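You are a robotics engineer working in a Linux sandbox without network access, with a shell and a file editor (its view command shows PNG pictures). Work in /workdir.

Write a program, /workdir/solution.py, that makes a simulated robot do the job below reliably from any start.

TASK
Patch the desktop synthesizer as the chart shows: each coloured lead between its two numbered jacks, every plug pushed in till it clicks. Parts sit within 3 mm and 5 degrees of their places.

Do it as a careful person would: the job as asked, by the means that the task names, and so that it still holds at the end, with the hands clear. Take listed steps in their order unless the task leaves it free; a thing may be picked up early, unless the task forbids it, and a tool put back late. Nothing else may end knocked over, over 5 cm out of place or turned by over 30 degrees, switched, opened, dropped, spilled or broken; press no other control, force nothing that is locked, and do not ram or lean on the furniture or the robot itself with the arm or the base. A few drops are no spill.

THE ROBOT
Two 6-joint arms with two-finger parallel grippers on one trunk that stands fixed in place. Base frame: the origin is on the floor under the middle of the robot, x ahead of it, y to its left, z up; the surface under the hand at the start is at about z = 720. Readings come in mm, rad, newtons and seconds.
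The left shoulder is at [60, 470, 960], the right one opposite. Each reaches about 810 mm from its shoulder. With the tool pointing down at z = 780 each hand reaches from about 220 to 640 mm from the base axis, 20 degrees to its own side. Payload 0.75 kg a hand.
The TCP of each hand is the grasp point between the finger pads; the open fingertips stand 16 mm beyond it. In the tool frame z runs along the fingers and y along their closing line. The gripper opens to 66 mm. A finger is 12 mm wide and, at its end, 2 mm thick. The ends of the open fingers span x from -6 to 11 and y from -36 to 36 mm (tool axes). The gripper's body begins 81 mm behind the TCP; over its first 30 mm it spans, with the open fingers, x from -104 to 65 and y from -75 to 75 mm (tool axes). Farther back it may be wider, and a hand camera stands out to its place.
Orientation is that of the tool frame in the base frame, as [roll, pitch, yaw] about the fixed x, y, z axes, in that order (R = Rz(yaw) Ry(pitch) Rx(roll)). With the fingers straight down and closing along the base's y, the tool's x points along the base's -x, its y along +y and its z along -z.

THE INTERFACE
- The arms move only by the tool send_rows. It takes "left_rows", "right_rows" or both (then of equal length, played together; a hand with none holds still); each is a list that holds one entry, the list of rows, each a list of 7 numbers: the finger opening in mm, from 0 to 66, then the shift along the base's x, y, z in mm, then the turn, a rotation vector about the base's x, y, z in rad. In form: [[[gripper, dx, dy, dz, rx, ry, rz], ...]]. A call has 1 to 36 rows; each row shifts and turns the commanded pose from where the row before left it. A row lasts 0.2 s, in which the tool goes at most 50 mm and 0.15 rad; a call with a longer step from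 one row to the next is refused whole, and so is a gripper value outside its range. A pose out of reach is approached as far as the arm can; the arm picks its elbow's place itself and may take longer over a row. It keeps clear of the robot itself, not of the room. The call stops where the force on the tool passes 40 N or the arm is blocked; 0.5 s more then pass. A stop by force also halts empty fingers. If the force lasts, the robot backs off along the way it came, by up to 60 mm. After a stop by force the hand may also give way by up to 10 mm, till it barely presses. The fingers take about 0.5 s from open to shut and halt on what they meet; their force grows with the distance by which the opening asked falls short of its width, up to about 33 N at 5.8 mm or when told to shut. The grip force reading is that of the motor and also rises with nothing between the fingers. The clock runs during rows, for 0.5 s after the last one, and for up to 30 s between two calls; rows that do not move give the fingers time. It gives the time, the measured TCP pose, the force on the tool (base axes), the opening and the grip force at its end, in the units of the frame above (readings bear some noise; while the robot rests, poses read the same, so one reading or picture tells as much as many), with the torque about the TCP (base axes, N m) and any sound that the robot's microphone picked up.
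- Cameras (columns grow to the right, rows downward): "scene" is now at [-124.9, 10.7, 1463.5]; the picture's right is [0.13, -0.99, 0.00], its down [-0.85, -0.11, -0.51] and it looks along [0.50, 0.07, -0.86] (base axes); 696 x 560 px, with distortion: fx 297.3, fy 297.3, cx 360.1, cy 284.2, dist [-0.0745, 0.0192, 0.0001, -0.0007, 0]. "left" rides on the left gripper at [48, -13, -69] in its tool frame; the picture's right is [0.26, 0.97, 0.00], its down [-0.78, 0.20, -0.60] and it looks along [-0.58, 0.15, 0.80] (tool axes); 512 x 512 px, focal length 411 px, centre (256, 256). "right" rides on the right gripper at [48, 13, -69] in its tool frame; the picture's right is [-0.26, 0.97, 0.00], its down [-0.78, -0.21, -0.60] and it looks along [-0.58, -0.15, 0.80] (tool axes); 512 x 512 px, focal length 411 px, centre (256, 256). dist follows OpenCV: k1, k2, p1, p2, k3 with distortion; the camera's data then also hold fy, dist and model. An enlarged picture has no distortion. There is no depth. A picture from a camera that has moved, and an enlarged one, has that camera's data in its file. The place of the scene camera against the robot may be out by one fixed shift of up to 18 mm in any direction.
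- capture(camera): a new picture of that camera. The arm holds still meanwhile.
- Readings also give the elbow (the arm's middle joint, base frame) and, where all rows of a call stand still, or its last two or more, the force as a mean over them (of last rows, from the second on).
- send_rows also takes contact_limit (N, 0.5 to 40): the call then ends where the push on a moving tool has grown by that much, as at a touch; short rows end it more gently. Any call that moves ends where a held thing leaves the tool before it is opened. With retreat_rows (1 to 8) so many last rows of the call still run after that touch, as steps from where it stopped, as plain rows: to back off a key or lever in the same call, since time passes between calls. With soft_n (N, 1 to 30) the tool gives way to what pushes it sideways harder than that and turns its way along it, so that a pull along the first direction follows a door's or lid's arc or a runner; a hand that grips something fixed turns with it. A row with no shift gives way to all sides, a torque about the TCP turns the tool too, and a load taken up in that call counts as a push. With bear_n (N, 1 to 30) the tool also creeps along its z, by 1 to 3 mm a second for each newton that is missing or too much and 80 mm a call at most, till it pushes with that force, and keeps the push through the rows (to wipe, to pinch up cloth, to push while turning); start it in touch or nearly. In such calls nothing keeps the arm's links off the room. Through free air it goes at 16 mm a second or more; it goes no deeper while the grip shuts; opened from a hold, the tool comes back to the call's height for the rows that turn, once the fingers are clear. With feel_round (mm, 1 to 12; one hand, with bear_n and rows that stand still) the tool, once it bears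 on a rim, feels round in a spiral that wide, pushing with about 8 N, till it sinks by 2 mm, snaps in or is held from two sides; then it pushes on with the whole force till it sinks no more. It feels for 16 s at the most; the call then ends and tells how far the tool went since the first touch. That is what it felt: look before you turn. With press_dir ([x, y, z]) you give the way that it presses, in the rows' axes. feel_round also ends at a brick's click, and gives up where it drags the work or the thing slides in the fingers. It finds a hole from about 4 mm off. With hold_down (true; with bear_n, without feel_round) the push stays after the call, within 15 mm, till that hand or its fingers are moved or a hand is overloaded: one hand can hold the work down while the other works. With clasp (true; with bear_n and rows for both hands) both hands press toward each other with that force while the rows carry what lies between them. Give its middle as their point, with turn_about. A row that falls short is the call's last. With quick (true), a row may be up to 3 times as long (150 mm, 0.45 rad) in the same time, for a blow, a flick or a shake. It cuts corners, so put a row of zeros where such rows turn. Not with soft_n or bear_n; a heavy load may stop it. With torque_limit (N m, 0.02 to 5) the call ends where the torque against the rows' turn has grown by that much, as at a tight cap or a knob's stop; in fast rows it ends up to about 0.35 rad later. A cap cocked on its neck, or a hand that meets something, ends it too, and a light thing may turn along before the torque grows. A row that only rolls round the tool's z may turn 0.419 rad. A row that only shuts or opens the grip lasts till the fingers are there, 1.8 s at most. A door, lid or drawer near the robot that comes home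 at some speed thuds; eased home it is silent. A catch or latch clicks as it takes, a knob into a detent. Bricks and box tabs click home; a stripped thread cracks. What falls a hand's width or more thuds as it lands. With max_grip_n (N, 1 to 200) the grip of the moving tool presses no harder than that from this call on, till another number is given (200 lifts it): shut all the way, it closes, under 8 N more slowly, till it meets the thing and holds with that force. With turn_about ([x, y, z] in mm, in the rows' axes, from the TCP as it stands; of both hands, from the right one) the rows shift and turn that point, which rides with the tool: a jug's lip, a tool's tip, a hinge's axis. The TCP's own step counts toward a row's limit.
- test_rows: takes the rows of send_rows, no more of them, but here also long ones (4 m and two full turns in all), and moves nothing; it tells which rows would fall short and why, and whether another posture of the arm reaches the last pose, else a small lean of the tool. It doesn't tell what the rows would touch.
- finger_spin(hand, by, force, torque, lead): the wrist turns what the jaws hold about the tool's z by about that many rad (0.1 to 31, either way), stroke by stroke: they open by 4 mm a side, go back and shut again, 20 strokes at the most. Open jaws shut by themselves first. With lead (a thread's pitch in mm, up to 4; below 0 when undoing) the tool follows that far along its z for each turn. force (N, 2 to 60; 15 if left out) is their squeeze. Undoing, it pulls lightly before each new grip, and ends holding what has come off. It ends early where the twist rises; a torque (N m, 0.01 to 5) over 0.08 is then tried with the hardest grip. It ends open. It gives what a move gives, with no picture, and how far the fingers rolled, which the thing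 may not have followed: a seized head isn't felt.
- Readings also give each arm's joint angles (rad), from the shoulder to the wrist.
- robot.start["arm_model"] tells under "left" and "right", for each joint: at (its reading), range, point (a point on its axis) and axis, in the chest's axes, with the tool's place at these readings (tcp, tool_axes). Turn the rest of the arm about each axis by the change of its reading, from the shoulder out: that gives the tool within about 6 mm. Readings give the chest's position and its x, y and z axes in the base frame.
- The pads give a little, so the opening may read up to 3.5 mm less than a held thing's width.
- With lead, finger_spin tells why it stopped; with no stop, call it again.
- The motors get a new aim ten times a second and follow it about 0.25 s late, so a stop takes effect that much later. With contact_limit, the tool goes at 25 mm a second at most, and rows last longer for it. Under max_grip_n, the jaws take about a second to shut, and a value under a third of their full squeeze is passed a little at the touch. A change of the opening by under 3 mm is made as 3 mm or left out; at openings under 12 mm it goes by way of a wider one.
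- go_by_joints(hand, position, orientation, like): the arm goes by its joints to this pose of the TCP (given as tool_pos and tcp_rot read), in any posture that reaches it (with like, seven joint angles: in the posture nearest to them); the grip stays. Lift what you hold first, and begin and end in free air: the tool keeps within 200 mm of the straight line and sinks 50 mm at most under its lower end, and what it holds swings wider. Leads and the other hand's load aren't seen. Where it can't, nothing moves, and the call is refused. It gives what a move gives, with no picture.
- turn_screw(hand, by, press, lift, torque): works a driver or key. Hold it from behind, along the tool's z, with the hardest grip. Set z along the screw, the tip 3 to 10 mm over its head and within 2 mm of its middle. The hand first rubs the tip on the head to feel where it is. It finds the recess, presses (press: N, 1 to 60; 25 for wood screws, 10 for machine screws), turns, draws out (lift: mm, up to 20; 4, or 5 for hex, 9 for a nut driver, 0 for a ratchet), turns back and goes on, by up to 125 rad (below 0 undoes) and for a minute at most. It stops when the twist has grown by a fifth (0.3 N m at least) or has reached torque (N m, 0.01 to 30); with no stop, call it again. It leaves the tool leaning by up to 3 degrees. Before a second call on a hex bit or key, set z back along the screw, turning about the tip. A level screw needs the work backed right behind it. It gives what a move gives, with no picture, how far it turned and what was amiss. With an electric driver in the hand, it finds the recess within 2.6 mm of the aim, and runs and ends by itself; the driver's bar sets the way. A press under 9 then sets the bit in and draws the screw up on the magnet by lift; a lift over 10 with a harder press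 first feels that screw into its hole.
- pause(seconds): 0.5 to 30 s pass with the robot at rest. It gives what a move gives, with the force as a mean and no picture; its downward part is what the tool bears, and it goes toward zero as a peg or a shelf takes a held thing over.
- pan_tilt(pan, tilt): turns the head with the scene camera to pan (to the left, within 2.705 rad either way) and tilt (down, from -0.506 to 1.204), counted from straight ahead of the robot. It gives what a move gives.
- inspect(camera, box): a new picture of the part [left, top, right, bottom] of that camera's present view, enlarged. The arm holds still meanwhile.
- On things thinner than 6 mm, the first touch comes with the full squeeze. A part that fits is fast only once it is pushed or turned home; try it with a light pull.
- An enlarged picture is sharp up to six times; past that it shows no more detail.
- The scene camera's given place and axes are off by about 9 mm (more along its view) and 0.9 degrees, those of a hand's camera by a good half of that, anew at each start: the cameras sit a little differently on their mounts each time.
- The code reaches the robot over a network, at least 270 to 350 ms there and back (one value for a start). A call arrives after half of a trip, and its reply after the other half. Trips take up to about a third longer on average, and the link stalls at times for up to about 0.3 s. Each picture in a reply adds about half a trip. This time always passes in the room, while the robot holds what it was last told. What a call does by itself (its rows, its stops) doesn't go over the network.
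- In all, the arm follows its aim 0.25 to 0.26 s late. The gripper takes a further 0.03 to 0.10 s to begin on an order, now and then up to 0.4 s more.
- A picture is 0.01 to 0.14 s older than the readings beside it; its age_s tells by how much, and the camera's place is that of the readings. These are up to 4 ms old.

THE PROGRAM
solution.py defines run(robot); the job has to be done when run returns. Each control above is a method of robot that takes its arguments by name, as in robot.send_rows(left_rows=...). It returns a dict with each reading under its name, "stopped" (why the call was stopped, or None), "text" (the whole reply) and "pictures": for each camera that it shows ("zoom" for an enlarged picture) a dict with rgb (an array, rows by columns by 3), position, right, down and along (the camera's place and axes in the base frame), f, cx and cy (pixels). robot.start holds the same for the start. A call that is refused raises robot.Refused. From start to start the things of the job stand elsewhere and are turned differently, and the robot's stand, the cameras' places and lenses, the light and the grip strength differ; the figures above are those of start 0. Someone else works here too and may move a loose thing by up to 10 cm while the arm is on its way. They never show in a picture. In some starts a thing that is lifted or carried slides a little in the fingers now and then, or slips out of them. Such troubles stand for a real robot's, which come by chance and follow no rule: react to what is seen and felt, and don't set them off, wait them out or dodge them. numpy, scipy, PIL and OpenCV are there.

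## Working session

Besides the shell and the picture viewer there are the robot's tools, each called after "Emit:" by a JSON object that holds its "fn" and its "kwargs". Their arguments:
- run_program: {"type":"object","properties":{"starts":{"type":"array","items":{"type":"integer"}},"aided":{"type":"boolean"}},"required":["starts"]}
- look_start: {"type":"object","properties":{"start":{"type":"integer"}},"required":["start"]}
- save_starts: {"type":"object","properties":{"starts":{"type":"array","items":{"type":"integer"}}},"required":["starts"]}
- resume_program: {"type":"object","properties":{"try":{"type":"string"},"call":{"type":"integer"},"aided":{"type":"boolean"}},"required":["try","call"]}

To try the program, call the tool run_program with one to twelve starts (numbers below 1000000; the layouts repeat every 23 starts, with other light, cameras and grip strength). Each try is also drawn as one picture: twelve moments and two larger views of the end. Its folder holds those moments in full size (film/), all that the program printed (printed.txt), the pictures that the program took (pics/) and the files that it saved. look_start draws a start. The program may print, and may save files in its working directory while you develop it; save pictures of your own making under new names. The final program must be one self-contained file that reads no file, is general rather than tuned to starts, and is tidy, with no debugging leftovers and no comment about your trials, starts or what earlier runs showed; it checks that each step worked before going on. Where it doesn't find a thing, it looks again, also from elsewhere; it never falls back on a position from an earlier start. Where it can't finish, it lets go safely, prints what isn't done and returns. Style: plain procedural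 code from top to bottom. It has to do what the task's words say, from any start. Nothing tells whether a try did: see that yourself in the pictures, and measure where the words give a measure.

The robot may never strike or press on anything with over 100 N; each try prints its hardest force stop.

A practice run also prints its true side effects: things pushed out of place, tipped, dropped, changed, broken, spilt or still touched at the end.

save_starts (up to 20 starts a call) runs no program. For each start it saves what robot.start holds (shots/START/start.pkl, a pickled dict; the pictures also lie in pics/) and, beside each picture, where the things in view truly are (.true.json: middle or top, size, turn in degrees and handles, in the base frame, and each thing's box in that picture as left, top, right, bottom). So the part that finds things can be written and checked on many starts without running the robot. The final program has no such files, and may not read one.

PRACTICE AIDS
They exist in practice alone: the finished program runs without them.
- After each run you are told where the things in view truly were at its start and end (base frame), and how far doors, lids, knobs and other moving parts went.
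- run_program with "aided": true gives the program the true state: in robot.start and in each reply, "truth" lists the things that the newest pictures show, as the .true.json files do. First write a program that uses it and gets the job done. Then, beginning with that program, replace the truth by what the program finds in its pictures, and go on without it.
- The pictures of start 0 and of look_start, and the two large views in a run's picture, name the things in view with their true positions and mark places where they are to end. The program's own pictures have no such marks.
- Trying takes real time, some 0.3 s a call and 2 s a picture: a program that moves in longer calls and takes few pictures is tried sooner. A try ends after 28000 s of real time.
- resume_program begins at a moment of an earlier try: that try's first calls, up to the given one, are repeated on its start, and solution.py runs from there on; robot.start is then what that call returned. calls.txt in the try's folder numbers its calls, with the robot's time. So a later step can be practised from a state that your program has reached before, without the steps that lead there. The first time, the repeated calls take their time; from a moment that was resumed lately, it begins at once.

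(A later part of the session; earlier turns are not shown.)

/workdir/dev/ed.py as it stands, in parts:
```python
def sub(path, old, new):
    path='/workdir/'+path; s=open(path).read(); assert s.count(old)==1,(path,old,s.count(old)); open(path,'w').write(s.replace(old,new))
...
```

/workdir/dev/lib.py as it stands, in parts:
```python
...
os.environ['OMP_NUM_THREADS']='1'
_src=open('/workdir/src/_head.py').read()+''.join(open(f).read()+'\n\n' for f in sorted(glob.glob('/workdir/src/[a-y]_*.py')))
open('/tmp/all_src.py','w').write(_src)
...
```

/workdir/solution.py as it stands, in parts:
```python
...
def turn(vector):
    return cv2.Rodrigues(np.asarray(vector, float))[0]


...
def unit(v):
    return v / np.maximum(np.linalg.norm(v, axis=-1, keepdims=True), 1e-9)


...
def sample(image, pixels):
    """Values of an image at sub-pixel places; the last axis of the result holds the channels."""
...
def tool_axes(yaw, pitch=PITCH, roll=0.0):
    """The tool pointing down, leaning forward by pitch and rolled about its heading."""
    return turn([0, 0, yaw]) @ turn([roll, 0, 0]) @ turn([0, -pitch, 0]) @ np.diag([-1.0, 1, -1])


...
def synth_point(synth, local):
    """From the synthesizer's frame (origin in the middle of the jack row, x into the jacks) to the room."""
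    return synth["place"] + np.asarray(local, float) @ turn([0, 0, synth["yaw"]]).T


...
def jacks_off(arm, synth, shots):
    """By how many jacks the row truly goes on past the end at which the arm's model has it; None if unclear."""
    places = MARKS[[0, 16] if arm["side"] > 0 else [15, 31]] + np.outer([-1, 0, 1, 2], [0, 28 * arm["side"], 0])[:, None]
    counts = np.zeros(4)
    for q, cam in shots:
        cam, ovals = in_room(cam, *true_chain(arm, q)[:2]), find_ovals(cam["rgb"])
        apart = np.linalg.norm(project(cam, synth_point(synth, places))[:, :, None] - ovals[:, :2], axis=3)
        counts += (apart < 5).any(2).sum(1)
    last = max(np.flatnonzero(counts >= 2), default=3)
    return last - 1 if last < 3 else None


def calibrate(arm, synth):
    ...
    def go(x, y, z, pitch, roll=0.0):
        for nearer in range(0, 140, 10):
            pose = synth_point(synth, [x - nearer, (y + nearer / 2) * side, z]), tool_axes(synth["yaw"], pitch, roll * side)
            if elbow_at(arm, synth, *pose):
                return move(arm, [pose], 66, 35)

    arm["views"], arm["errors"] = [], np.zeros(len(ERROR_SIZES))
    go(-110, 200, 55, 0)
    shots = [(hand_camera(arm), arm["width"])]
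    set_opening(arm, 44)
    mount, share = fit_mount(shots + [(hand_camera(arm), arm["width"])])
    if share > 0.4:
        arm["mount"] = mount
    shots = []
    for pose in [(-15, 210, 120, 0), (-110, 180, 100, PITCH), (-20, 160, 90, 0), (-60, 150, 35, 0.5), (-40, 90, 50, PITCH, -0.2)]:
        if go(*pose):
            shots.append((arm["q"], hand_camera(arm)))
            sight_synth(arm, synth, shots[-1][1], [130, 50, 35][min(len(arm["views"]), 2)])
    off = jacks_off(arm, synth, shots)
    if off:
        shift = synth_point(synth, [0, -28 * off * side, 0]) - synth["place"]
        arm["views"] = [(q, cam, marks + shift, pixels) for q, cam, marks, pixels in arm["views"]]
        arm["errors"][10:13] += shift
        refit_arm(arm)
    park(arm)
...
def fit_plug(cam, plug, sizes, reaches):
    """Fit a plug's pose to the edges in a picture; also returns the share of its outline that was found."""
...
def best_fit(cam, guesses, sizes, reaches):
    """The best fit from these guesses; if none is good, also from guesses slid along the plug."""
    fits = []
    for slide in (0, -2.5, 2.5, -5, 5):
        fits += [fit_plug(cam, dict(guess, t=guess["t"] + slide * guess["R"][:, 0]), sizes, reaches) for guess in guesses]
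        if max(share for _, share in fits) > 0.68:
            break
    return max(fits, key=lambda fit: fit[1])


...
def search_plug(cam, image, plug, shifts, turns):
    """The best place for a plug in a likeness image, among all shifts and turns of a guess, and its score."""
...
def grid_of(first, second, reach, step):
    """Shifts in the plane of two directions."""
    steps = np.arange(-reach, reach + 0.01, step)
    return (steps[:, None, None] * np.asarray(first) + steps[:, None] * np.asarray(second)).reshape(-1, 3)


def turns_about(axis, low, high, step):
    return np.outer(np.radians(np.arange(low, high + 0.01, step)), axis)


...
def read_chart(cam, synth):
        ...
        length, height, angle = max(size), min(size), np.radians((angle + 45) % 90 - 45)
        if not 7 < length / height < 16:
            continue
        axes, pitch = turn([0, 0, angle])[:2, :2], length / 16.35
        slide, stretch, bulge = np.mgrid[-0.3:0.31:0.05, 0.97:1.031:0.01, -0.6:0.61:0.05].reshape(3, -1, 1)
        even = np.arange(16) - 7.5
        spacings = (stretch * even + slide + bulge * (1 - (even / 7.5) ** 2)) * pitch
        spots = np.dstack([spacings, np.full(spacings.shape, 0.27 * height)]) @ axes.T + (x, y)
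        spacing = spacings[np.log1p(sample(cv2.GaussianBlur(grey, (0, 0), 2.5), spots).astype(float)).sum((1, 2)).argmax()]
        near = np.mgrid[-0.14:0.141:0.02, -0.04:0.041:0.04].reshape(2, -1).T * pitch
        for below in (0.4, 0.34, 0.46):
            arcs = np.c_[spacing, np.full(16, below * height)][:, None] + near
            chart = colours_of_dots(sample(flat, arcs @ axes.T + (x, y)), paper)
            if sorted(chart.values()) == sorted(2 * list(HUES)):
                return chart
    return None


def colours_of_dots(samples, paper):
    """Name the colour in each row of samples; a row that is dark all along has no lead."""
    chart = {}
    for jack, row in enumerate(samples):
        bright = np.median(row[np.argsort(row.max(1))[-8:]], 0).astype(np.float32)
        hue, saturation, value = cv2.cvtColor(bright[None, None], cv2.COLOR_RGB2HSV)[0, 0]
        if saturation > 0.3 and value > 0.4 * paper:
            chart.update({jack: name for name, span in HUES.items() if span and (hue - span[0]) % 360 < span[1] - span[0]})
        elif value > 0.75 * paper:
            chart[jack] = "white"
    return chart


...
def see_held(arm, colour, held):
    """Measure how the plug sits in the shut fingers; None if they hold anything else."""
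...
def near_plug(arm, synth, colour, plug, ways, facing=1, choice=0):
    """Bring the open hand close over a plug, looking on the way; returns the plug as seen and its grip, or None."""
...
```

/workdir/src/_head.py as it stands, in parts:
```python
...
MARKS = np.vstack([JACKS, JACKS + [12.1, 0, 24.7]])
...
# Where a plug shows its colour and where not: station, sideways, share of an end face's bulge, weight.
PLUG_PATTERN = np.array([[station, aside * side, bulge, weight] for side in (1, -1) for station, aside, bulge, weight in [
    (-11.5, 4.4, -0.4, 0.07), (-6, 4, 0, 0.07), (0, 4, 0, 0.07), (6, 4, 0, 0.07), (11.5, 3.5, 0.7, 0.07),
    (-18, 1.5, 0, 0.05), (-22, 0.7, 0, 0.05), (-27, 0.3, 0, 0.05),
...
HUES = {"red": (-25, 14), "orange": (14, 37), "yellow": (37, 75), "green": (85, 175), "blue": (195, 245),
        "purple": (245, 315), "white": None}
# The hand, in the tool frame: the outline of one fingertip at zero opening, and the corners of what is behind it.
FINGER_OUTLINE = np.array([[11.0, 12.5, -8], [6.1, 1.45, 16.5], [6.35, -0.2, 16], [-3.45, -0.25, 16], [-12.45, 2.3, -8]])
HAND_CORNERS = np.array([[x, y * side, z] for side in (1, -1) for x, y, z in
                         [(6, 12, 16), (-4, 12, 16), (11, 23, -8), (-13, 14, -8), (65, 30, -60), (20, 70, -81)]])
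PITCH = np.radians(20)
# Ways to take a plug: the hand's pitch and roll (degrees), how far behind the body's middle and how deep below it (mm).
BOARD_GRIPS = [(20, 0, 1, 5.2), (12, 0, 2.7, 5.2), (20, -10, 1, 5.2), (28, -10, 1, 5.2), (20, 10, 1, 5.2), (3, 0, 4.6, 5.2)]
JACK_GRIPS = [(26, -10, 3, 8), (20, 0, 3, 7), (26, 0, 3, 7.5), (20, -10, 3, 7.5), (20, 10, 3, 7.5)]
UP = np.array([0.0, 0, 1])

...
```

```bash
cd /workdir && sed -n 850,1290p solution.py
```

```text
def drawn_back(pose, by):
    return pose[0] - by * pose[1][:, 2], pose[1]


def let_go(arm):
    set_opening(arm, 21)
    move(arm, [drawn_back(tool_pose(arm), 35)], speed=12)


def see_plug(arm, synth, colour, plug, reach):
    """Measure a plug with the hand's camera, within reach mm of where it is expected; None if it isn't there.

    A plug that was seen from afar may be propped on a lead, so it is also sought higher up along that line of sight.
    """
    cam = hand_camera(arm)
    sight_synth(arm, synth, cam)
    cam = in_room(cam, *tool_pose(arm))
    image, seen = likeness(cam, colour, depth_of(cam, plug["t"])), []
    for rise in np.outer([0, 9, 18, 27, 36], plug["ray"]) if "ray" in plug else [0]:
        found, score = search_plug(cam, image, dict(plug, t=plug["t"] + rise), grid_of([1, 0, 0], [0, 1, 0], reach, reach / 14),
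                                   turns_about(UP, -2 * reach, 2 * reach, reach / 4))
        if score > 0.3:
            fitted, share = best_fit(cam, [found, plug] if reach < 10 else [found], np.array([3, 3, 1.5, 0.06, 0.06, 0.1]),
                                     (1.5, 0.8, 0.5))
            if share > 0.45 or score > 0.62:
                seen.append((share + score, fitted if share > 0.45 else found))
            if share > 0.55 and score > 0.75:
                break
    if not seen:
        return None
    best = max(seen, key=lambda entry: entry[0])[1]
    return {"t": best["t"], "R": best["R"]}


def see_held(arm, colour, held):
    """Measure how the plug sits in the shut fingers; None if they hold anything else."""
    if not 8.5 < arm["width"] < 12.3:
        return None
    middle = project(dict(arm["mount"], **arm["lens"]), held["t"] - 3 * held["R"][:, 0])
    cam = hand_camera(arm, np.clip(np.r_[middle - 105, middle + 105], 0, 511))
    along = held["R"][:, 0]
    found, score = search_plug(cam, likeness(cam, colour, depth_of(cam, held["t"])), held,
                               grid_of(along, 0.55 * np.cross(along, [0, 1, 0]), 9, 0.75), turns_about([0, 1, 0], -24, 24, 4))
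    fitted, share = best_fit(cam, [held, found], np.array([1, 0.5, 1, 0.01, 0.04, 0.01]), (1.5, 0.8, 0.4, 0.25))
    return fitted if share > 0.4 else None


def near_plug(arm, synth, colour, plug, ways, facing=1, choice=0):
    """Bring the open hand close over a plug, looking on the way; returns the plug as seen and its grip, or None."""
    def grip_of(plug):
        grips = grips_for(arm, synth, plug, ways, facing)
        return grips[choice % len(grips)] if grips else None

    grip = grip_of(plug)
    for height, opening, reach in ((62, 44, 13), (20, 24, 5)):
        view = grip and drawn_back(grip, height)
        if not (view and move(arm, [raised(view, 70), view] if height > 50 else [view], opening, speed=height * 0.55)):
            return None
        plug = see_plug(arm, synth, colour, plug, reach)
        if plug is None:
            return None
        grip = grip_of(plug) or grip
    return plug, grip


def take_plug(arm, synth, colour, plug, ways, facing, choice):
    """Close the fingers on a plug; returns its pose in the hand, or None with the hand open and clear."""
    near = near_plug(arm, synth, colour, plug, ways, facing, choice)
    if near is None or ways is BOARD_GRIPS and in_any_jack(synth, near[0]):
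        return None
    plug, grip = near
    if glide(arm, grip, np.outer([20, 13, 7.5, 4, 1.5, 0], -grip[1][:, 2])):
        held = in_hand(plug, *tool_pose(arm))
        set_opening(arm, 0)
        along = held["R"][:, 0]
        held = see_held(arm, colour, {"t": held["t"] * [1, 0, 1], "R": turn(np.cross(along, unit(along * [1, 0, 1]))) @ held["R"]})
        if held is not None:
            return held
    let_go(arm)
    return None


def carry(arm, synth, pose):
    """Lift the plug over the leads and take it to a pose, by a way that keeps off the synthesizer."""
    lifted = raised(tool_pose(arm), 50)
    way = [lifted]
    behind = in_synth(synth, lifted[0])[0] + 45
    if behind > 0:
        way.append((lifted[0] - behind * heading(synth["yaw"]), lifted[1]))
    return move(arm, way + [pose], speed=15)


def put_down(arm, synth, held, spot):
    """Lay the held plug on the board and let go."""
    pose = raised(tool_for(held, spot), 1)
    if move(arm, [raised(pose, 60), raised(pose, 16)], speed=15):
        glide(arm, pose, np.outer([16, 9, 4, 1.5, 0], UP))
    let_go(arm)


def pin_at(arm, synth, held, jack):
    """Where the held plug's tip is against the mouth of a jack: depth, left, up."""
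    place, axes = tool_pose(arm)
    return in_synth(synth, place + axes @ (held["t"] + PLUG_TIP * held["R"][:, 0])) - JACKS[jack]


def pin_jacobian(arm, synth, held):
    """How the held plug's tip shifts and turns, in the synthesizer's axes, with each joint."""
    _, axes, jacobian = true_chain(arm, arm["q"])
    tip, frame = axes @ (held["t"] + PLUG_TIP * held["R"][:, 0]), turn([0, 0, -synth["yaw"]])
    return np.vstack([frame @ (jacobian[:3] + np.cross(jacobian[3:].T, tip).T), frame @ jacobian[3:]])


def joint_steps(jacobian, twist):
    """The turns of the joints that come nearest to a twist of the tip; a roll about the pin matters little."""
    weights = np.array([1, 1, 0.5, 0.5, 40, 40])
    return np.linalg.lstsq(weights[:, None] * jacobian, weights * twist, rcond=1e-6)[0]


def push_pin(arm, synth, held, jack, aim, lift=0.0):
    """Slide the pin into its jack and push till it clicks; returns 'home', 'missed' or 'stuck'.

    The tip is steered to the aim until it is in; from then on the plug is kept level, lift mm above the jack's axis.
    Where the pin stalls, each joint's aim leads by just the bend that more force along the jack gives it, so that
    the plug is pushed straight. The robot takes a long lead for a blocked arm, so the last of the force is given in
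    the way that doesn't bend the soft first joint.
    """
    pin, clicks = pin_at(arm, synth, held, jack), arm["clicks"]
    depth, stride, force, inside, lead = pin[0], 0.0, 0.0, False, np.zeros(6)
    for _ in range(36):
        short, depth = stride - (pin[0] - depth), pin[0]
        jacobian, change, way = pin_jacobian(arm, synth, held), np.zeros(6), np.array([1.0, 0, 0])
        if not inside and depth > 2.8:
            inside, lift, change = True, lift + 0.4 * pin[2], -JOINT_FRICTION * arm["drift"]
        more = max(np.clip(3 * short / max(stride, 1), -2, 3 if force < 10 else 2), -force) if depth > -0.8 else 0.0
        force, stride = force + more, 2.2 if depth < 7 else 1.0
        if force > (26 if inside else 12 if depth > 1 else 7) or depth > 16.5:
            break
        if np.linalg.norm(arm["slack"][:3]) > 72:
            way -= unit(jacobian[:3, 0]) * unit(jacobian[:3, 0])[0]
        bend = way @ jacobian[:3] * more / 1000 / JOINT_STIFFNESS
        along = tool_pose(arm)[1] @ held["R"][:, 0] @ turn([0, 0, synth["yaw"]])
        twist = np.r_[stride - short * (depth > -0.8), 0.5 * (aim - pin)[1:], np.clip(0.5 * np.cross(along, [1, 0, 0]), -0.03, 0.03)]
        swing = 1.5 * JOINT_FRICTION * np.sign(joint_steps(jacobian, np.eye(6)[0])) if inside else None
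        if inside:
            jacobian[2] += 18 * jacobian[4]
            twist[1:3] = 0, np.clip(0.8 * (lift - pin[2] + 18 * along[2]), -1, 1)
        lead += bend
        if not bend_joints(arm, change + bend + joint_steps(jacobian, twist), swing):
            lead[:] = 0
            break
        pin = pin_at(arm, synth, held, jack)
        if arm["clicks"] > clicks:
            break
    bend_joints(arm, -lead)
    depth = pin_at(arm, synth, held, jack)[0]
    return "home" if arm["clicks"] > clicks and depth > 8 else "stuck" if inside and depth > 2 else "missed"


def pull_pin(arm, synth, held, jack):
    """Draw a plug that won't click straight out of its jack; returns 'held', or 'stuck' if it doesn't come."""
    for _ in range(16):
        if pin_at(arm, synth, held, jack)[0] < -12:
            return "held"
        back = joint_steps(pin_jacobian(arm, synth, held), -3.5 * np.eye(6)[0])
        if not bend_joints(arm, back, 1.5 * JOINT_FRICTION * np.sign(back)):
            break
    move(arm, [tool_pose(arm)])
    return "stuck"


def plug_in(arm, job, colour, held, jack):
    """Take the held plug to its jack and push it home; returns 'home', 'stuck', 'lost' or 'held'."""
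    side = arm["side"]
    for attempt, (inward, upward) in enumerate([(0.2, 0.4), (0.2, 0.4), (0.2, 1.5), (1.3, 0.4), (-0.9, 0.4), (0.2, -0.7)]):
        synth = job["synth"]
        ahead, poses = heading(synth["yaw"]), plugging_poses(arm, synth, held, jack, job["home"])
        if not poses:
            return "held"
        choice = attempt // 3 % len(poses)
        pose = poses[choice][1]
        look = raised((pose[0] - 4 * ahead, pose[1]), 68)
        if attempt == 0:
            carry(arm, synth, look)
        else:
            move(arm, [(pose[0] - 38 * ahead + 12 * UP, pose[1]), look], speed=15)
        held = see_held(arm, colour, held)
        if held is None:
            return "lost"
        if sight_synth(arm, synth, hand_camera(arm)) < 2 and survey(job) and job["synth"] is not synth:
            continue
        poses = plugging_poses(arm, synth, held, jack, job["home"]) or poses
        aim = np.array([0, -inward * side, upward])
        pose = poses[min(choice, len(poses) - 1)][1]
        way = [(24, 12), (18, 8), (13, 4.5), (9, 2.2), (6, 0.8), (3.5, 0.2), (1, 0)]
        offsets = [turn([0, 0, synth["yaw"]]) @ (aim + [PLUG_SHOULDER - PLUG_TIP - back, 0, up]) for back, up in way]
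        if move(arm, [(pose[0] + offsets[0], pose[1])], speed=15) and glide(arm, pose, offsets):
            outcome = push_pin(arm, synth, held, jack, aim)
            if outcome != "missed":
                return outcome
    return "held"


# ---------------------------------------------------------------- the job

def find_job(robot):
    """Find the synthesizer and read the chart, from several turns of the head if need be; None if that fails."""
    for pan, tilt, box in [(0, 0.9, [150, 200, 550, 360]), (0, 0.85, [90, 170, 610, 420]), (0.15, 0.95, [90, 120, 610, 420]),
                           (-0.15, 0.95, [90, 120, 610, 420])]:
        robot.pan_tilt(pan=float(pan), tilt=tilt)
        head = camera_of(robot.capture(camera="scene")["pictures"]["scene"])
        synth = find_synth(scene_camera(robot, box))
        if synth is None:
            continue
        head = nudged(head, synth["levelling"])
        cam = scene_camera(robot, box_around(head, synth, (150, -260, 100), (190, 260, 290)))
        chart = read_chart(nudged(cam, synth["levelling"]), synth)
        if chart is not None:
            return {"robot": robot, "head": head, "synth": synth, "board": synth, "chart": chart, "home": set(), "tries": {},
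                    "crept": np.zeros(3)}
    return None


def survey(job):
    """A new picture of the board; follows the synthesizer if it has moved. Returns whether that was seen."""
    synth = job["synth"]
    cam = nudged(scene_camera(job["robot"], box_around(job["head"], job["board"], *BOARD)), synth["levelling"])
    job["cam"], job["images"] = cam, {}
    found = find_synth(cam, synth)
    if found is not None and np.abs(synth_point(found, JACKS) - synth_point(synth, JACKS)).max() > 1.2:
        shift, job["synth"] = found["place"] - synth["place"], found
        job["crept"] += shift * (np.linalg.norm(shift) < 20)
    return found is not None


def count_try(job, what):
    job["tries"][what] = job["tries"].get(what, 0) + 1
    return job["tries"][what]


def board_likeness(cam, colour, distance):
    """Likeness in a distant view, where the shaded flank of a white plug is lost against the board."""
    image = likeness(cam, colour, distance)
    return ramp(cv2.GaussianBlur(image, (0, 0), 1.1 * cam["f"] / distance), 0.1, 0.4) if colour == "white" else image


def image_of(job, colour):
    if colour not in job["images"]:
        job["images"][colour] = board_likeness(job["cam"], colour, depth_of(job["cam"], job["synth"]["place"]))
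    return job["images"][colour]


def loose_plugs(job, cam, image, seated):
    """The plugs that a picture shows on the board, without those that only seem to be there: the seated ones."""
    loose = plugs_on_board(cam, image, job["synth"], job["board"])
    for plug in filter(None, seated):
        behind = on_level(cam, project(cam, plug["t"]), job["synth"]["place"][2] + LYING)
        loose = [other for other in loose if np.linalg.norm(other["t"] - behind) > 14]
    return loose


def search_board(job, arms, colour, seated):
    """Look for the loose plugs of a lead with the hands' cameras, from several places over the board."""
    synth, found = job["synth"], []
    for arm in arms:
        for aside in (330, 210, 90):
            pose = synth_point(job["board"], [-170, aside * arm["side"], 150]), tool_axes(job["board"]["yaw"], 0)
            if elbow_at(arm, synth, *pose) and move(arm, [pose], 66, 35):
                cam = in_room(hand_camera(arm), *tool_pose(arm))
                found += loose_plugs(job, cam, board_likeness(cam, colour, 300), seated)
        park(arm)
    return distinct(found)


def lead_state(job, arms, colour):
    """What is left to do for a lead: its empty jacks, its loose plugs, and the plugs that stick short of home.

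    Loose plugs that the newest survey doesn't show are sought with the hands' cameras.
    """
    cam, synth, image = job["cam"], job["synth"], image_of(job, colour)
    seen = {jack: plug_in_jack(cam, image, synth, jack) for jack, wanted in job["chart"].items() if wanted == colour}
    empty = [jack for jack, plug in seen.items() if plug is None and jack not in job["home"]]
    loose = loose_plugs(job, cam, image, seen.values()) if empty else []
    if arms and len(loose) < len(empty) and count_try(job, colour) <= 4:
        loose = distinct(loose + search_board(job, arms, colour, seen.values()))
    return empty, loose[:len(empty)], {jack: plug for jack, plug in seen.items() if plug and jack not in job["home"]}


def pairing_cost(synth, plug, jack, loose, empty):
    """Low where taking this plug to this jack first keeps a lead's two ends from crossing, which would twist it."""
    goal = jack_plug(synth, jack)["t"]
    cost = 0.1 * np.linalg.norm(plug["t"] - goal)
    for other in loose:
        if other is not plug:
            start, between, end = in_synth(synth, np.array([plug["t"], other["t"], goal]))[:, 1]
            cost += 200 * ((start > between) != (jack == min(empty))) + 200 * ((start > between) != (end > between))
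            cost += 80 * (abs(between - end) < 25)
    return cost


def best_arm(job, arms, plug, jack):
    """The arm that can both take this plug and push it into this jack most easily, or None."""
    synth, able = job["synth"], []
    for arm in arms:
        grips = grips_for(arm, synth, plug)
        poses = plugging_poses(arm, synth, in_hand(plug, *grips[0]), jack, job["home"]) if grips else []
        if poses:
            across = -arm["side"] * (plug["t"][1] + 2 * jack_plug(synth, jack)["t"][1]) / 3000
            able.append((poses[0][0] + across + 0.4 * job["tries"].get((jack, arm["hand"]), 0), arm))
    return min(able, key=lambda entry: entry[0])[1] if able else None


def free_spots(job, colour, plug, jack):
    """Places to lay a plug on the way to its jack, clear of the other leads and of its mate; the best first."""
    synth, grid = job["synth"], board_grid(job["board"])
    near = (plug["t"] + jack_plug(synth, jack)["t"]) / 2
    others = np.max([image_of(job, name) for name in set(HUES) - {colour}], 0)
    clutter = cv2.blur(sample(others, project(job["cam"], grid))[..., 0], (19, 31))[25:-20:5, 15:-15:5]
    grid = grid[25:-20:5, 15:-15:5]
    cost = 1500 * clutter + 0.3 * np.linalg.norm(grid - near, axis=2) + 1e6 * (in_synth(synth, grid)[..., 0] > -70)
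    for mate in lead_state(job, [], colour)[1]:
        if np.linalg.norm(mate["t"] - plug["t"]) > 10:
            cost += 100 * ((grid[..., 1] - mate["t"][1]) * np.sign(plug["t"][1] - mate["t"][1]) < 35)
    return [plug_at(grid.reshape(-1, 3)[k], synth["yaw"]) for k in np.argsort(cost, None)[:400] if cost.flat[k] < 1e6]


def pass_over(job, arms, colour, plug, jack):
    """Move a plug that no arm can take straight to its jack to a place from where one can."""
    synth = job["synth"]
    spots = free_spots(job, colour, plug, jack)
    for facing in (1, -1):
        for arm in arms:
            grips = grips_for(arm, synth, plug, facing=facing)
            for spot in spots if grips else []:
                spot = dict(spot, R=turn([0, 0, yaw_of(plug) * 0.5 * (facing < 0)]) @ spot["R"])
                if elbow_at(arm, synth, *tool_for(in_hand(plug, *grips[0]), spot)) and best_arm(job, arms, spot, jack):
                    held = take_plug(arm, synth, colour, plug, BOARD_GRIPS, facing, job["tries"][jack] // 3)
                    if held is not None:
                        carry(arm, synth, raised(tool_for(held, spot), 60))
                        put_down(arm, synth, held, spot)
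                    park(arm)
                    return


def fit_one(job, arms, colour, plug, jack, in_jack):
    """One try at getting a plug home, from the board or from where it sticks in its jack."""
    arm, attempt = best_arm(job, arms, plug, jack), count_try(job, jack)
    if arm is None:
        if not in_jack:
            pass_over(job, arms, colour, plug, jack)
        return
    tries = count_try(job, (jack, arm["hand"]))
    if tries == 4:
        calibrate(arm, job["synth"])
    held = take_plug(arm, job["synth"], colour, plug, JACK_GRIPS if in_jack else BOARD_GRIPS, 1, (tries - 1) // 2)
    if held is not None:
        if not in_jack:
            outcome = plug_in(arm, job, colour, held, jack)
        elif count_try(job, (jack, "stuck")) % 3 == 0:
            outcome = pull_pin(arm, job["synth"], held, jack)
        else:
            outcome = push_pin(arm, job["synth"], held, jack, np.zeros(3), [0.6, -0.6, 0][attempt % 3])
        if outcome not in ("home", "stuck") and arm["width"] > 3:
            put_down(arm, job["synth"], held, free_spots(job, colour, plug, jack)[0])
        else:
            let_go(arm)
        if outcome == "home":
            job["home"].add(jack)
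    park(arm)


def work_on_lead(job, arms, colour):
    """Do the next thing that a lead needs; returns whether there was anything that could be done."""
    empty, loose, short = lead_state(job, arms, colour)
    tasks = [(-1, plug, jack) for jack, plug in short.items() if np.linalg.norm(job["crept"]) < 36]
    tasks += [(pairing_cost(job["synth"], plug, jack, loose, empty), plug, jack) for plug in loose for jack in empty]
    tasks = [task for task in tasks if job["tries"].get(task[2], 0) < 12]
    if tasks:
        _, plug, jack = min(tasks, key=lambda task: task[0] + 100 * max(job["tries"].get(task[2], 0) - 2, 0))
        fit_one(job, arms, colour, plug, jack, jack in short)
    return bool(tasks)


def any_come_out(job, arms):
    """Check that the plugs that clicked are still home; a hand looks at those that the survey leaves in doubt."""
    synth, home = job["synth"], set(job["home"])
    for jack in sorted(home):
        colour, seat = job["chart"][jack], jack_plug(synth, jack)
        plug = plug_in_jack(job["cam"], image_of(job, colour), synth, jack)
        arm = best_arm(job, arms, seat, jack) if plug is None or gap_of(synth, plug) > 3.5 else None
        if arm is not None:
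            near = near_plug(arm, synth, colour, seat, JACK_GRIPS) or near_plug(arm, synth, colour, seat, JACK_GRIPS, choice=1)
            park(arm)
            if near is None or gap_of(synth, near[0]) > 3.5:
                job["home"].discard(jack)
    return job["home"] != home


def patch(job, arms):
    """Patch the leads from the middle of the board outwards, until a survey shows nothing more to do."""
    def offset(colour):
        loose = lead_state(job, [], colour)[1]
        return abs(np.mean([in_synth(job["synth"], plug["t"])[1] for plug in loose])) if loose else 0

    survey(job)
    order = sorted(HUES, key=offset)
    while any(work_on_lead(job, arms, colour) for colour in order) or any_come_out(job, arms):
        survey(job)


def report(job):
    """Print what isn't done."""
    if job is None:
        print("Not done: the synthesizer or its chart was not found.")
        return
    for jack in sorted(set(job["chart"]) - job["home"]):
        print(f"Not done: the {job['chart'][jack]} plug is not home in jack {jack + 1}.")
    if len(job["home"]) == len(job["chart"]):
        print("All leads are patched and every plug has clicked home.")


def run(robot):
    arms, job = [make_arm(robot, hand) for hand in ("left", "right")], None
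    try:
        for arm in arms:
            park(arm)
        job = find_job(robot)
        able = [arm for arm in arms if job and (calibrate(arm, job["synth"]) or calibrate(arm, job["synth"]))]
        if able:
            patch(job, able)
    except robot.Refused as refusal:
        print("The robot refused a move:", refusal)
        for arm in arms:
            let_go(arm)
            park(arm)
    report(job)
```

```bash
cd /workdir && cp solution.py /tmp/before.py && cat dev/ed.py && cat > /tmp/wrap.py <<'EOF'
import glob
pairs = [
("""PLUG_PATTERN = np.array([[station, aside * side, bulge, weight] for side in (1, -1) for station, aside, bulge, weight in [
""", """PLUG_PATTERN = np.array([[x, y * side, bulge, weight] for side in (1, -1) for x, y, bulge, weight in [
"""),
("""FINGER_OUTLINE = np.array([[11.0, 12.5, -8], [6.1, 1.45, 16.5], [6.35, -0.2, 16], [-3.45, -0.25, 16], [-12.45, 2.3, -8]])
""", """FINGER_OUTLINE = np.array([[11.0, 12.5, -8], [6.1, 1.45, 16.5], [6.35, -0.2, 16], [-3.45, -0.25, 16],
                           [-12.45, 2.3, -8]])
"""),
("""BOARD_GRIPS = [(20, 0, 1, 5.2), (12, 0, 2.7, 5.2), (20, -10, 1, 5.2), (28, -10, 1, 5.2), (20, 10, 1, 5.2), (3, 0, 4.6, 5.2)]
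""", """BOARD_GRIPS = [(20, 0, 1, 5.2), (12, 0, 2.7, 5.2), (20, -10, 1, 5.2), (28, -10, 1, 5.2), (20, 10, 1, 5.2),
               (3, 0, 4.6, 5.2)]
"""),
("""    places = MARKS[[0, 16] if arm["side"] > 0 else [15, 31]] + np.outer([-1, 0, 1, 2], [0, 28 * arm["side"], 0])[:, None]
""", """    places = (MARKS[[0, 16] if arm["side"] > 0 else [15, 31]]
              + np.outer([-1, 0, 1, 2], [0, 28 * arm["side"], 0])[:, None])
"""),
("""            pose = synth_point(synth, [x - nearer, (y + nearer / 2) * side, z]), tool_axes(synth["yaw"], pitch, roll * side)
""", """            pose = (synth_point(synth, [x - nearer, (y + nearer / 2) * side, z]),
                    tool_axes(synth["yaw"], pitch, roll * side))
"""),
("""    for pose in [(-15, 210, 120, 0), (-110, 180, 100, PITCH), (-20, 160, 90, 0), (-60, 150, 35, 0.5), (-40, 90, 50, PITCH, -0.2)]:
""", """    for pose in [(-15, 210, 120, 0), (-110, 180, 100, PITCH), (-20, 160, 90, 0), (-60, 150, 35, 0.5),
                 (-40, 90, 50, PITCH, -0.2)]:
"""),
("""        fits += [fit_plug(cam, dict(guess, t=guess["t"] + slide * guess["R"][:, 0]), sizes, reaches) for guess in guesses]
""", """        fits += [fit_plug(cam, dict(guess, t=guess["t"] + slide * guess["R"][:, 0]), sizes, reaches)
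                 for guess in guesses]
"""),
("""        spacing = spacings[np.log1p(sample(cv2.GaussianBlur(grey, (0, 0), 2.5), spots).astype(float)).sum((1, 2)).argmax()]
""", """        shine = np.log1p(sample(cv2.GaussianBlur(grey, (0, 0), 2.5), spots).astype(float))
        spacing = spacings[shine.sum((1, 2)).argmax()]
"""),
("""            chart.update({jack: name for name, span in HUES.items() if span and (hue - span[0]) % 360 < span[1] - span[0]})
""", """            chart.update({jack: name for name, span in HUES.items()
                          if span and (hue - span[0]) % 360 < span[1] - span[0]})
"""),
("""        found, score = search_plug(cam, image, dict(plug, t=plug["t"] + rise), grid_of([1, 0, 0], [0, 1, 0], reach, reach / 14),
""", """        found, score = search_plug(cam, image, dict(plug, t=plug["t"] + rise),
                                   grid_of([1, 0, 0], [0, 1, 0], reach, reach / 14),
"""),
("""            fitted, share = best_fit(cam, [found, plug] if reach < 10 else [found], np.array([3, 3, 1.5, 0.06, 0.06, 0.1]),
                                     (1.5, 0.8, 0.5))
""", """            fitted, share = best_fit(cam, [found, plug] if reach < 10 else [found],
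                                     np.array([3, 3, 1.5, 0.06, 0.06, 0.1]), (1.5, 0.8, 0.5))
"""),
("""                               grid_of(along, 0.55 * np.cross(along, [0, 1, 0]), 9, 0.75), turns_about([0, 1, 0], -24, 24, 4))
""", """                               grid_of(along, 0.55 * np.cross(along, [0, 1, 0]), 9, 0.75),
                               turns_about([0, 1, 0], -24, 24, 4))
"""),
("""        held = see_held(arm, colour, {"t": held["t"] * [1, 0, 1], "R": turn(np.cross(along, unit(along * [1, 0, 1]))) @ held["R"]})
""", """        held = see_held(arm, colour, {"t": held["t"] * [1, 0, 1],
                                      "R": turn(np.cross(along, unit(along * [1, 0, 1]))) @ held["R"]})
"""),
("""        twist = np.r_[stride - short * (depth > -0.8), 0.5 * (aim - pin)[1:], np.clip(0.5 * np.cross(along, [1, 0, 0]), -0.03, 0.03)]
""", """        twist = np.r_[stride - short * (depth > -0.8), 0.5 * (aim - pin)[1:],
                      np.clip(0.5 * np.cross(along, [1, 0, 0]), -0.03, 0.03)]
"""),
("""    for attempt, (inward, upward) in enumerate([(0.2, 0.4), (0.2, 0.4), (0.2, 1.5), (1.3, 0.4), (-0.9, 0.4), (0.2, -0.7)]):
""", """    aims = [(0.2, 0.4), (0.2, 0.4), (0.2, 1.5), (1.3, 0.4), (-0.9, 0.4), (0.2, -0.7)]
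    for attempt, (inward, upward) in enumerate(aims):
"""),
("""    for pan, tilt, box in [(0, 0.9, [150, 200, 550, 360]), (0, 0.85, [90, 170, 610, 420]), (0.15, 0.95, [90, 120, 610, 420]),
                           (-0.15, 0.95, [90, 120, 610, 420])]:
""", """    for pan, tilt, box in [(0, 0.9, [150, 200, 550, 360]), (0, 0.85, [90, 170, 610, 420]),
                           (0.15, 0.95, [90, 120, 610, 420]), (-0.15, 0.95, [90, 120, 610, 420])]:
"""),
("""            return {"robot": robot, "head": head, "synth": synth, "board": synth, "chart": chart, "home": set(), "tries": {},
                    "crept": np.zeros(3)}
""", """            return {"robot": robot, "head": head, "synth": synth, "board": synth, "chart": chart, "home": set(),
                    "tries": {}, "crept": np.zeros(3)}
"""),
("""            near = near_plug(arm, synth, colour, seat, JACK_GRIPS) or near_plug(arm, synth, colour, seat, JACK_GRIPS, choice=1)
""", """            near = (near_plug(arm, synth, colour, seat, JACK_GRIPS)
                    or near_plug(arm, synth, colour, seat, JACK_GRIPS, choice=1))
"""),
]
files = {f: open(f).read() for f in glob.glob('/workdir/src/*.py')}
for a, b in pairs:
    hits = [f for f, s in files.items() if a in s]
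    assert len(hits) == 1, a
    files[hits[0]] = files[hits[0]].replace(a, b)
for f, s in files.items():
    if not f.endswith('_head.py'):
        s = s.strip('\n') + '\n'
    open(f, 'w').write(s)
EOF
python3 /tmp/wrap.py
cat > dev/mk.sh <<'EOF'
#!/bin/bash
cd /workdir; (cat src/_head.py; for f in src/[a-z]_*.py; do cat $f; echo; echo; done; for f in "$@"; do cat dev/$f.py; done) > solution.py
python3 - <<'PY'
import re
s = open('/workdir/solution.py').read()
open('/workdir/solution.py', 'w').write(re.sub(r'\n{4,}', '\n\n\n', s).rstrip('\n') + '\n')
PY
python3 -m py_compile solution.py; rm -rf __pycache__
EOF
dev/mk.sh; wc -l solution.py; awk 'length>120 {print FILENAME": "FNR": "length}' solution.py
python3 - <<'EOF'
import ast, difflib
a=ast.unparse(ast.parse(open('/tmp/before.py').read())).splitlines(); b=ast.unparse(ast.parse(open('/workdir/solution.py').read())).splitlines()
for l in difflib.unified_diff(a,b,lineterm='',n=0): print(l[:200])
EOF
cp solution.py solution_v037.py; cp -r src src_bak_037
```

```text
def sub(path, old, new):
    path='/workdir/'+path; s=open(path).read(); assert s.count(old)==1,(path,old,s.count(old)); open(path,'w').write(s.replace(old,new))
def redo(path, name, new):
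    """replace top-level function `name`"""
    import re
    path='/workdir/'+path; s=open(path).read(); i=s.index('def %s('%name); m=re.search(r'\n\n\n(?=\S)',s[i:])
    j=i+m.start() if m else len(s.rstrip('\n')); open(path,'w').write(s[:i]+new.strip('\n')+s[j:])
1299 solution.py
--- 
+++ 
@@ -20 +20 @@
-PLUG_PATTERN = np.array([[station, aside * side, bulge, weight] for side in (1, -1) for station, aside, bulge, weight in [(-11.5, 4.4, -0.4, 0.07), (-6, 4, 0, 0.07), (0, 4, 0, 0.07), (6, 4, 0, 0.07),
+PLUG_PATTERN = np.array([[x, y * side, bulge, weight] for side in (1, -1) for x, y, bulge, weight in [(-11.5, 4.4, -0.4, 0.07), (-6, 4, 0, 0.07), (0, 4, 0, 0.07), (6, 4, 0, 0.07), (11.5, 3.5, 0.7, 0.
@@ -594 +594,2 @@
-        spacing = spacings[np.log1p(sample(cv2.GaussianBlur(grey, (0, 0), 2.5), spots).astype(float)).sum((1, 2)).argmax()]
+        shine = np.log1p(sample(cv2.GaussianBlur(grey, (0, 0), 2.5), spots).astype(float))
+        spacing = spacings[shine.sum((1, 2)).argmax()]
@@ -879 +880,2 @@
-    for attempt, (inward, upward) in enumerate([(0.2, 0.4), (0.2, 0.4), (0.2, 1.5), (1.3, 0.4), (-0.9, 0.4), (0.2, -0.7)]):
+    aims = [(0.2, 0.4), (0.2, 0.4), (0.2, 1.5), (1.3, 0.4), (-0.9, 0.4), (0.2, -0.7)]
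+    for attempt, (inward, upward) in enumerate(aims):
```

Emit:
{"fn": "run_program", "kwargs": {"starts": [300,301,302,303], "aided": false}}

```text
start 300: the program ran to its end; ended at 1211 s after 602 calls; force stops 0; side effects: none; picture: runs/037_start300/film.png
truly, at the start (base frame, mm): yellow synth plug middle [454.0, 422.0, 754.0], turned -90.0 degrees; yellow synth plug middle [454.0, 358.0, 754.0], turned -90.0 degrees; red synth plug middle [454.0, 182.0, 754.0], turned -90.0 degrees; red synth plug middle [454.0, 118.0, 754.0], turned -90.0 degrees; blue synth plug middle [454.0, 302.0, 754.0], turned -90.0 degrees; blue synth plug middle [454.0, 238.0, 754.0], turned -90.0 degrees; green synth plug middle [454.0, -58.0, 754.0], turned -90.0 degrees; green synth plug middle [454.0, -122.0, 754.0], turned -90.0 degrees; orange synth plug middle [454.0, 62.0, 754.0], turned -90.0 degrees; orange synth plug middle [454.0, -2.0, 754.0], turned -90.0 degrees; purple synth plug middle [454.0, -298.0, 754.0], turned -90.0 degrees; purple synth plug middle [454.0, -362.0, 754.0], turned -90.0 degrees; white synth plug middle [454.0, -178.0, 754.0], turned -90.0 degrees; white synth plug middle [454.0, -242.0, 754.0], turned -90.0 degrees; green synth lead middle [370.0, -90.0, 751.0]; white synth lead middle [370.0, -210.0, 751.0]
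truly, at the end (base frame, mm): yellow synth plug middle [512.0, 240.0, 778.0], turned -90.0 degrees; yellow synth plug middle [512.0, 212.0, 778.0], turned -90.0 degrees; red synth plug middle [514.0, 184.0, 778.0], turned -90.0 degrees; red synth plug middle [514.0, 100.0, 778.0], turned -90.0 degrees; blue synth plug middle [514.0, 128.0, 778.0], turned -90.0 degrees; blue synth plug middle [513.0, 16.0, 778.0], turned -90.0 degrees; green synth plug middle [514.0, 72.0, 778.0], turned -89.0 degrees; green synth plug middle [513.0, -68.0, 778.0], turned -90.0 degrees; orange synth plug middle [514.0, -12.0, 778.0], turned -90.0 degrees; orange synth plug middle [514.0, -96.0, 778.0], turned -90.0 degrees; purple synth plug middle [514.0, -40.0, 778.0], turned -90.0 degrees; purple synth plug middle [514.0, -152.0, 778.0], turned -90.0 degrees; white synth plug middle [512.0, -124.0, 778.0], turned -90.0 degrees; white synth plug middle [513.0, -180.0, 778.0], turned -90.0 degrees; yellow synth lead middle [430.0, 225.0, 764.0]; polishing cloth middle [384.0, -672.0, 740.0], its own corners [[412.0, -688.0, 724.0], [467.0, -733.0, 722.0], [382.0, -626.0, 721.0], [295.0, -581.0, 721.0]], 22% lying open
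All leads are patched and every plug has clicked home.

start 301: the program ran to its end; ended at 1225 s after 650 calls; force stops 0; side effects: none; picture: runs/037_start301/film.png
truly, at the start (base frame, mm): yellow synth plug middle [354.0, 322.0, 754.0], turned -90.0 degrees; yellow synth plug middle [354.0, 258.0, 754.0], turned -90.0 degrees; red synth plug middle [354.0, 82.0, 754.0], turned -90.0 degrees; red synth plug middle [354.0, 18.0, 754.0], turned -90.0 degrees; blue synth plug middle [354.0, 202.0, 754.0], turned -90.0 degrees; blue synth plug middle [354.0, 138.0, 754.0], turned -90.0 degrees; green synth plug middle [354.0, -158.0, 754.0], turned -90.0 degrees; green synth plug middle [354.0, -222.0, 754.0], turned -90.0 degrees; orange synth plug middle [354.0, -38.0, 754.0], turned -90.0 degrees; orange synth plug middle [354.0, -102.0, 754.0], turned -90.0 degrees; purple synth plug middle [354.0, -398.0, 754.0], turned -90.0 degrees; purple synth plug middle [354.0, -462.0, 754.0], turned -90.0 degrees; white synth plug middle [354.0, -278.0, 754.0], turned -90.0 degrees; white synth plug middle [354.0, -342.0, 754.0], turned -90.0 degrees; blue synth lead middle [269.0, 170.0, 751.0]; red synth lead middle [269.0, 50.0, 751.0]
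truly, at the end (base frame, mm): yellow synth plug middle [428.0, 143.0, 778.0], turned -92.0 degrees; yellow synth plug middle [426.0, 115.0, 778.0], turned -92.0 degrees; red synth plug middle [426.0, 87.0, 778.0], turned -92.0 degrees; red synth plug middle [423.0, 3.0, 778.0], turned -92.0 degrees; blue synth plug middle [424.0, 31.0, 778.0], turned -92.0 degrees; blue synth plug middle [420.0, -81.0, 778.0], turned -92.0 degrees; green synth plug middle [423.0, -25.0, 778.0], turned -91.0 degrees; green synth plug middle [419.0, -165.0, 778.0], turned -92.0 degrees; orange synth plug middle [419.0, -109.0, 778.0], turned -92.0 degrees; orange synth plug middle [417.0, -193.0, 778.0], turned -92.0 degrees; purple synth plug middle [418.0, -137.0, 778.0], turned -92.0 degrees; purple synth plug middle [415.0, -249.0, 778.0], turned -92.0 degrees; white synth plug middle [416.0, -221.0, 778.0], turned -92.0 degrees; white synth plug middle [415.0, -277.0, 778.0], turned -92.0 degrees; white synth lead middle [332.0, -246.0, 766.0]; teal band t-shirt middle [299.0, 631.0, 751.0], its own corners (two of the hem, then the upper outer ends) [[301.0, 563.0, 722.0], [296.0, 622.0, 721.0], [397.0, 664.0, 721.0], [225.0, 577.0, 721.0]], the middle of its top edge [309.0, 732.0, 722.0], 21% lying open
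All leads are patched and every plug has clicked home.

start 302: the program ran to its end; ended at 1176 s after 612 calls; force stops 0; side effects: none; picture: runs/037_start302/film.png
truly, at the start (base frame, mm): yellow synth plug middle [404.0, 272.0, 754.0], turned -90.0 degrees; yellow synth plug middle [404.0, 208.0, 754.0], turned -90.0 degrees; red synth plug middle [404.0, 32.0, 754.0], turned -90.0 degrees; red synth plug middle [404.0, -32.0, 754.0], turned -90.0 degrees; blue synth plug middle [404.0, 152.0, 754.0], turned -90.0 degrees; blue synth plug middle [404.0, 88.0, 754.0], turned -90.0 degrees; green synth plug middle [404.0, -208.0, 754.0], turned -90.0 degrees; green synth plug middle [404.0, -272.0, 754.0], turned -90.0 degrees; orange synth plug middle [404.0, -88.0, 754.0], turned -90.0 degrees; orange synth plug middle [404.0, -152.0, 754.0], turned -90.0 degrees; purple synth plug middle [404.0, -448.0, 754.0], turned -90.0 degrees; purple synth plug middle [404.0, -512.0, 754.0], turned -90.0 degrees; white synth plug middle [404.0, -328.0, 754.0], turned -90.0 degrees; white synth plug middle [404.0, -392.0, 754.0], turned -90.0 degrees; blue synth lead middle [319.0, 120.0, 751.0]; red synth lead middle [319.0, 0.0, 751.0]
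truly, at the end (base frame, mm): yellow synth plug middle [463.0, 89.0, 778.0], turned -90.0 degrees; yellow synth plug middle [463.0, 60.0, 778.0], turned -89.0 degrees; red synth plug middle [463.0, 32.0, 778.0], turned -89.0 degrees; red synth plug middle [465.0, -51.0, 778.0], turned -89.0 degrees; blue synth plug middle [464.0, -24.0, 778.0], turned -89.0 degrees; blue synth plug middle [466.0, -135.0, 778.0], turned -90.0 degrees; green synth plug middle [466.0, -80.0, 778.0], turned -89.0 degrees; green synth plug middle [467.0, -219.0, 778.0], turned -90.0 degrees; orange synth plug middle [466.0, -163.0, 778.0], turned -90.0 degrees; orange synth plug middle [467.0, -247.0, 778.0], turned -90.0 degrees; purple synth plug middle [467.0, -191.0, 778.0], turned -89.0 degrees; purple synth plug middle [467.0, -304.0, 779.0], turned -89.0 degrees; white synth plug middle [468.0, -275.0, 778.0], turned -89.0 degrees; white synth plug middle [468.0, -331.0, 778.0], turned -89.0 degrees; white synth lead middle [385.0, -304.0, 766.0]; teal band t-shirt middle [349.0, 581.0, 751.0], its own corners (two of the hem, then the upper outer ends) [[351.0, 513.0, 722.0], [346.0, 572.0, 721.0], [447.0, 614.0, 721.0], [275.0, 527.0, 721.0]], the middle of its top edge [359.0, 682.0, 722.0], 21% lying open
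All leads are patched and every plug has clicked home.

start 303: the program ran to its end; ended at 1197 s after 614 calls; force stops 0; side effects: none; picture: runs/037_start303/film.png
truly, at the start (base frame, mm): yellow synth plug middle [354.0, 422.0, 754.0], turned -90.0 degrees; yellow synth plug middle [354.0, 358.0, 754.0], turned -90.0 degrees; red synth plug middle [354.0, 182.0, 754.0], turned -90.0 degrees; red synth plug middle [354.0, 118.0, 754.0], turned -90.0 degrees; blue synth plug middle [354.0, 302.0, 754.0], turned -90.0 degrees; blue synth plug middle [354.0, 238.0, 754.0], turned -90.0 degrees; green synth plug middle [354.0, -58.0, 754.0], turned -90.0 degrees; green synth plug middle [354.0, -122.0, 754.0], turned -90.0 degrees; orange synth plug middle [354.0, 62.0, 754.0], turned -90.0 degrees; orange synth plug middle [354.0, -2.0, 754.0], turned -90.0 degrees; purple synth plug middle [354.0, -298.0, 754.0], turned -90.0 degrees; purple synth plug middle [354.0, -362.0, 754.0], turned -90.0 degrees; white synth plug middle [354.0, -178.0, 754.0], turned -90.0 degrees; white synth plug middle [354.0, -242.0, 754.0], turned -90.0 degrees; green synth lead middle [270.0, -90.0, 751.0]; desktop synthesizer middle [475.0, 30.0, 781.0], turned -90.0 degrees
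truly, at the end (base frame, mm): yellow synth plug middle [413.0, 240.0, 778.0], turned -90.0 degrees; yellow synth plug middle [413.0, 212.0, 778.0], turned -90.0 degrees; red synth plug middle [414.0, 184.0, 778.0], turned -90.0 degrees; red synth plug middle [414.0, 100.0, 778.0], turned -90.0 degrees; blue synth plug middle [414.0, 128.0, 778.0], turned -90.0 degrees; blue synth plug middle [414.0, 16.0, 778.0], turned -90.0 degrees; green synth plug middle [414.0, 71.0, 778.0], turned -89.0 degrees; green synth plug middle [414.0, -68.0, 778.0], turned -90.0 degrees; orange synth plug middle [414.0, -12.0, 778.0], turned -90.0 degrees; orange synth plug middle [414.0, -96.0, 778.0], turned -90.0 degrees; purple synth plug middle [414.0, -40.0, 778.0], turned -90.0 degrees; purple synth plug middle [414.0, -153.0, 778.0], turned -89.0 degrees; white synth plug middle [413.0, -124.0, 778.0], turned -90.0 degrees; white synth plug middle [414.0, -180.0, 778.0], turned -90.0 degrees; yellow synth lead middle [330.0, 225.0, 764.0]; polishing cloth middle [284.0, -672.0, 740.0], its own corners [[312.0, -688.0, 724.0], [367.0, -733.0, 722.0], [282.0, -626.0, 721.0], [195.0, -581.0, 721.0]], 22% lying open
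All leads are patched and every plug has clicked home.
```

```bash
cd /workdir && cmp solution.py solution_v037.py && echo same && ls runs | tail -6 && ls runs/037_start301 runs/037_start301/film
```

```text
same
036_start246
036_start253
037_start300
037_start301
037_start302
037_start303
runs/037_start301:
calls.txt
film
film.png
pics
printed.txt
solution.py

runs/037_start301/film:
00_0s.png
01_39s.png
02_79s.png
03_130s.png
04_207s.png
05_286s.png
06_441s.png
07_576s.png
08_718s.png
09_887s.png
10_1036s.png
11_1225s.png
```

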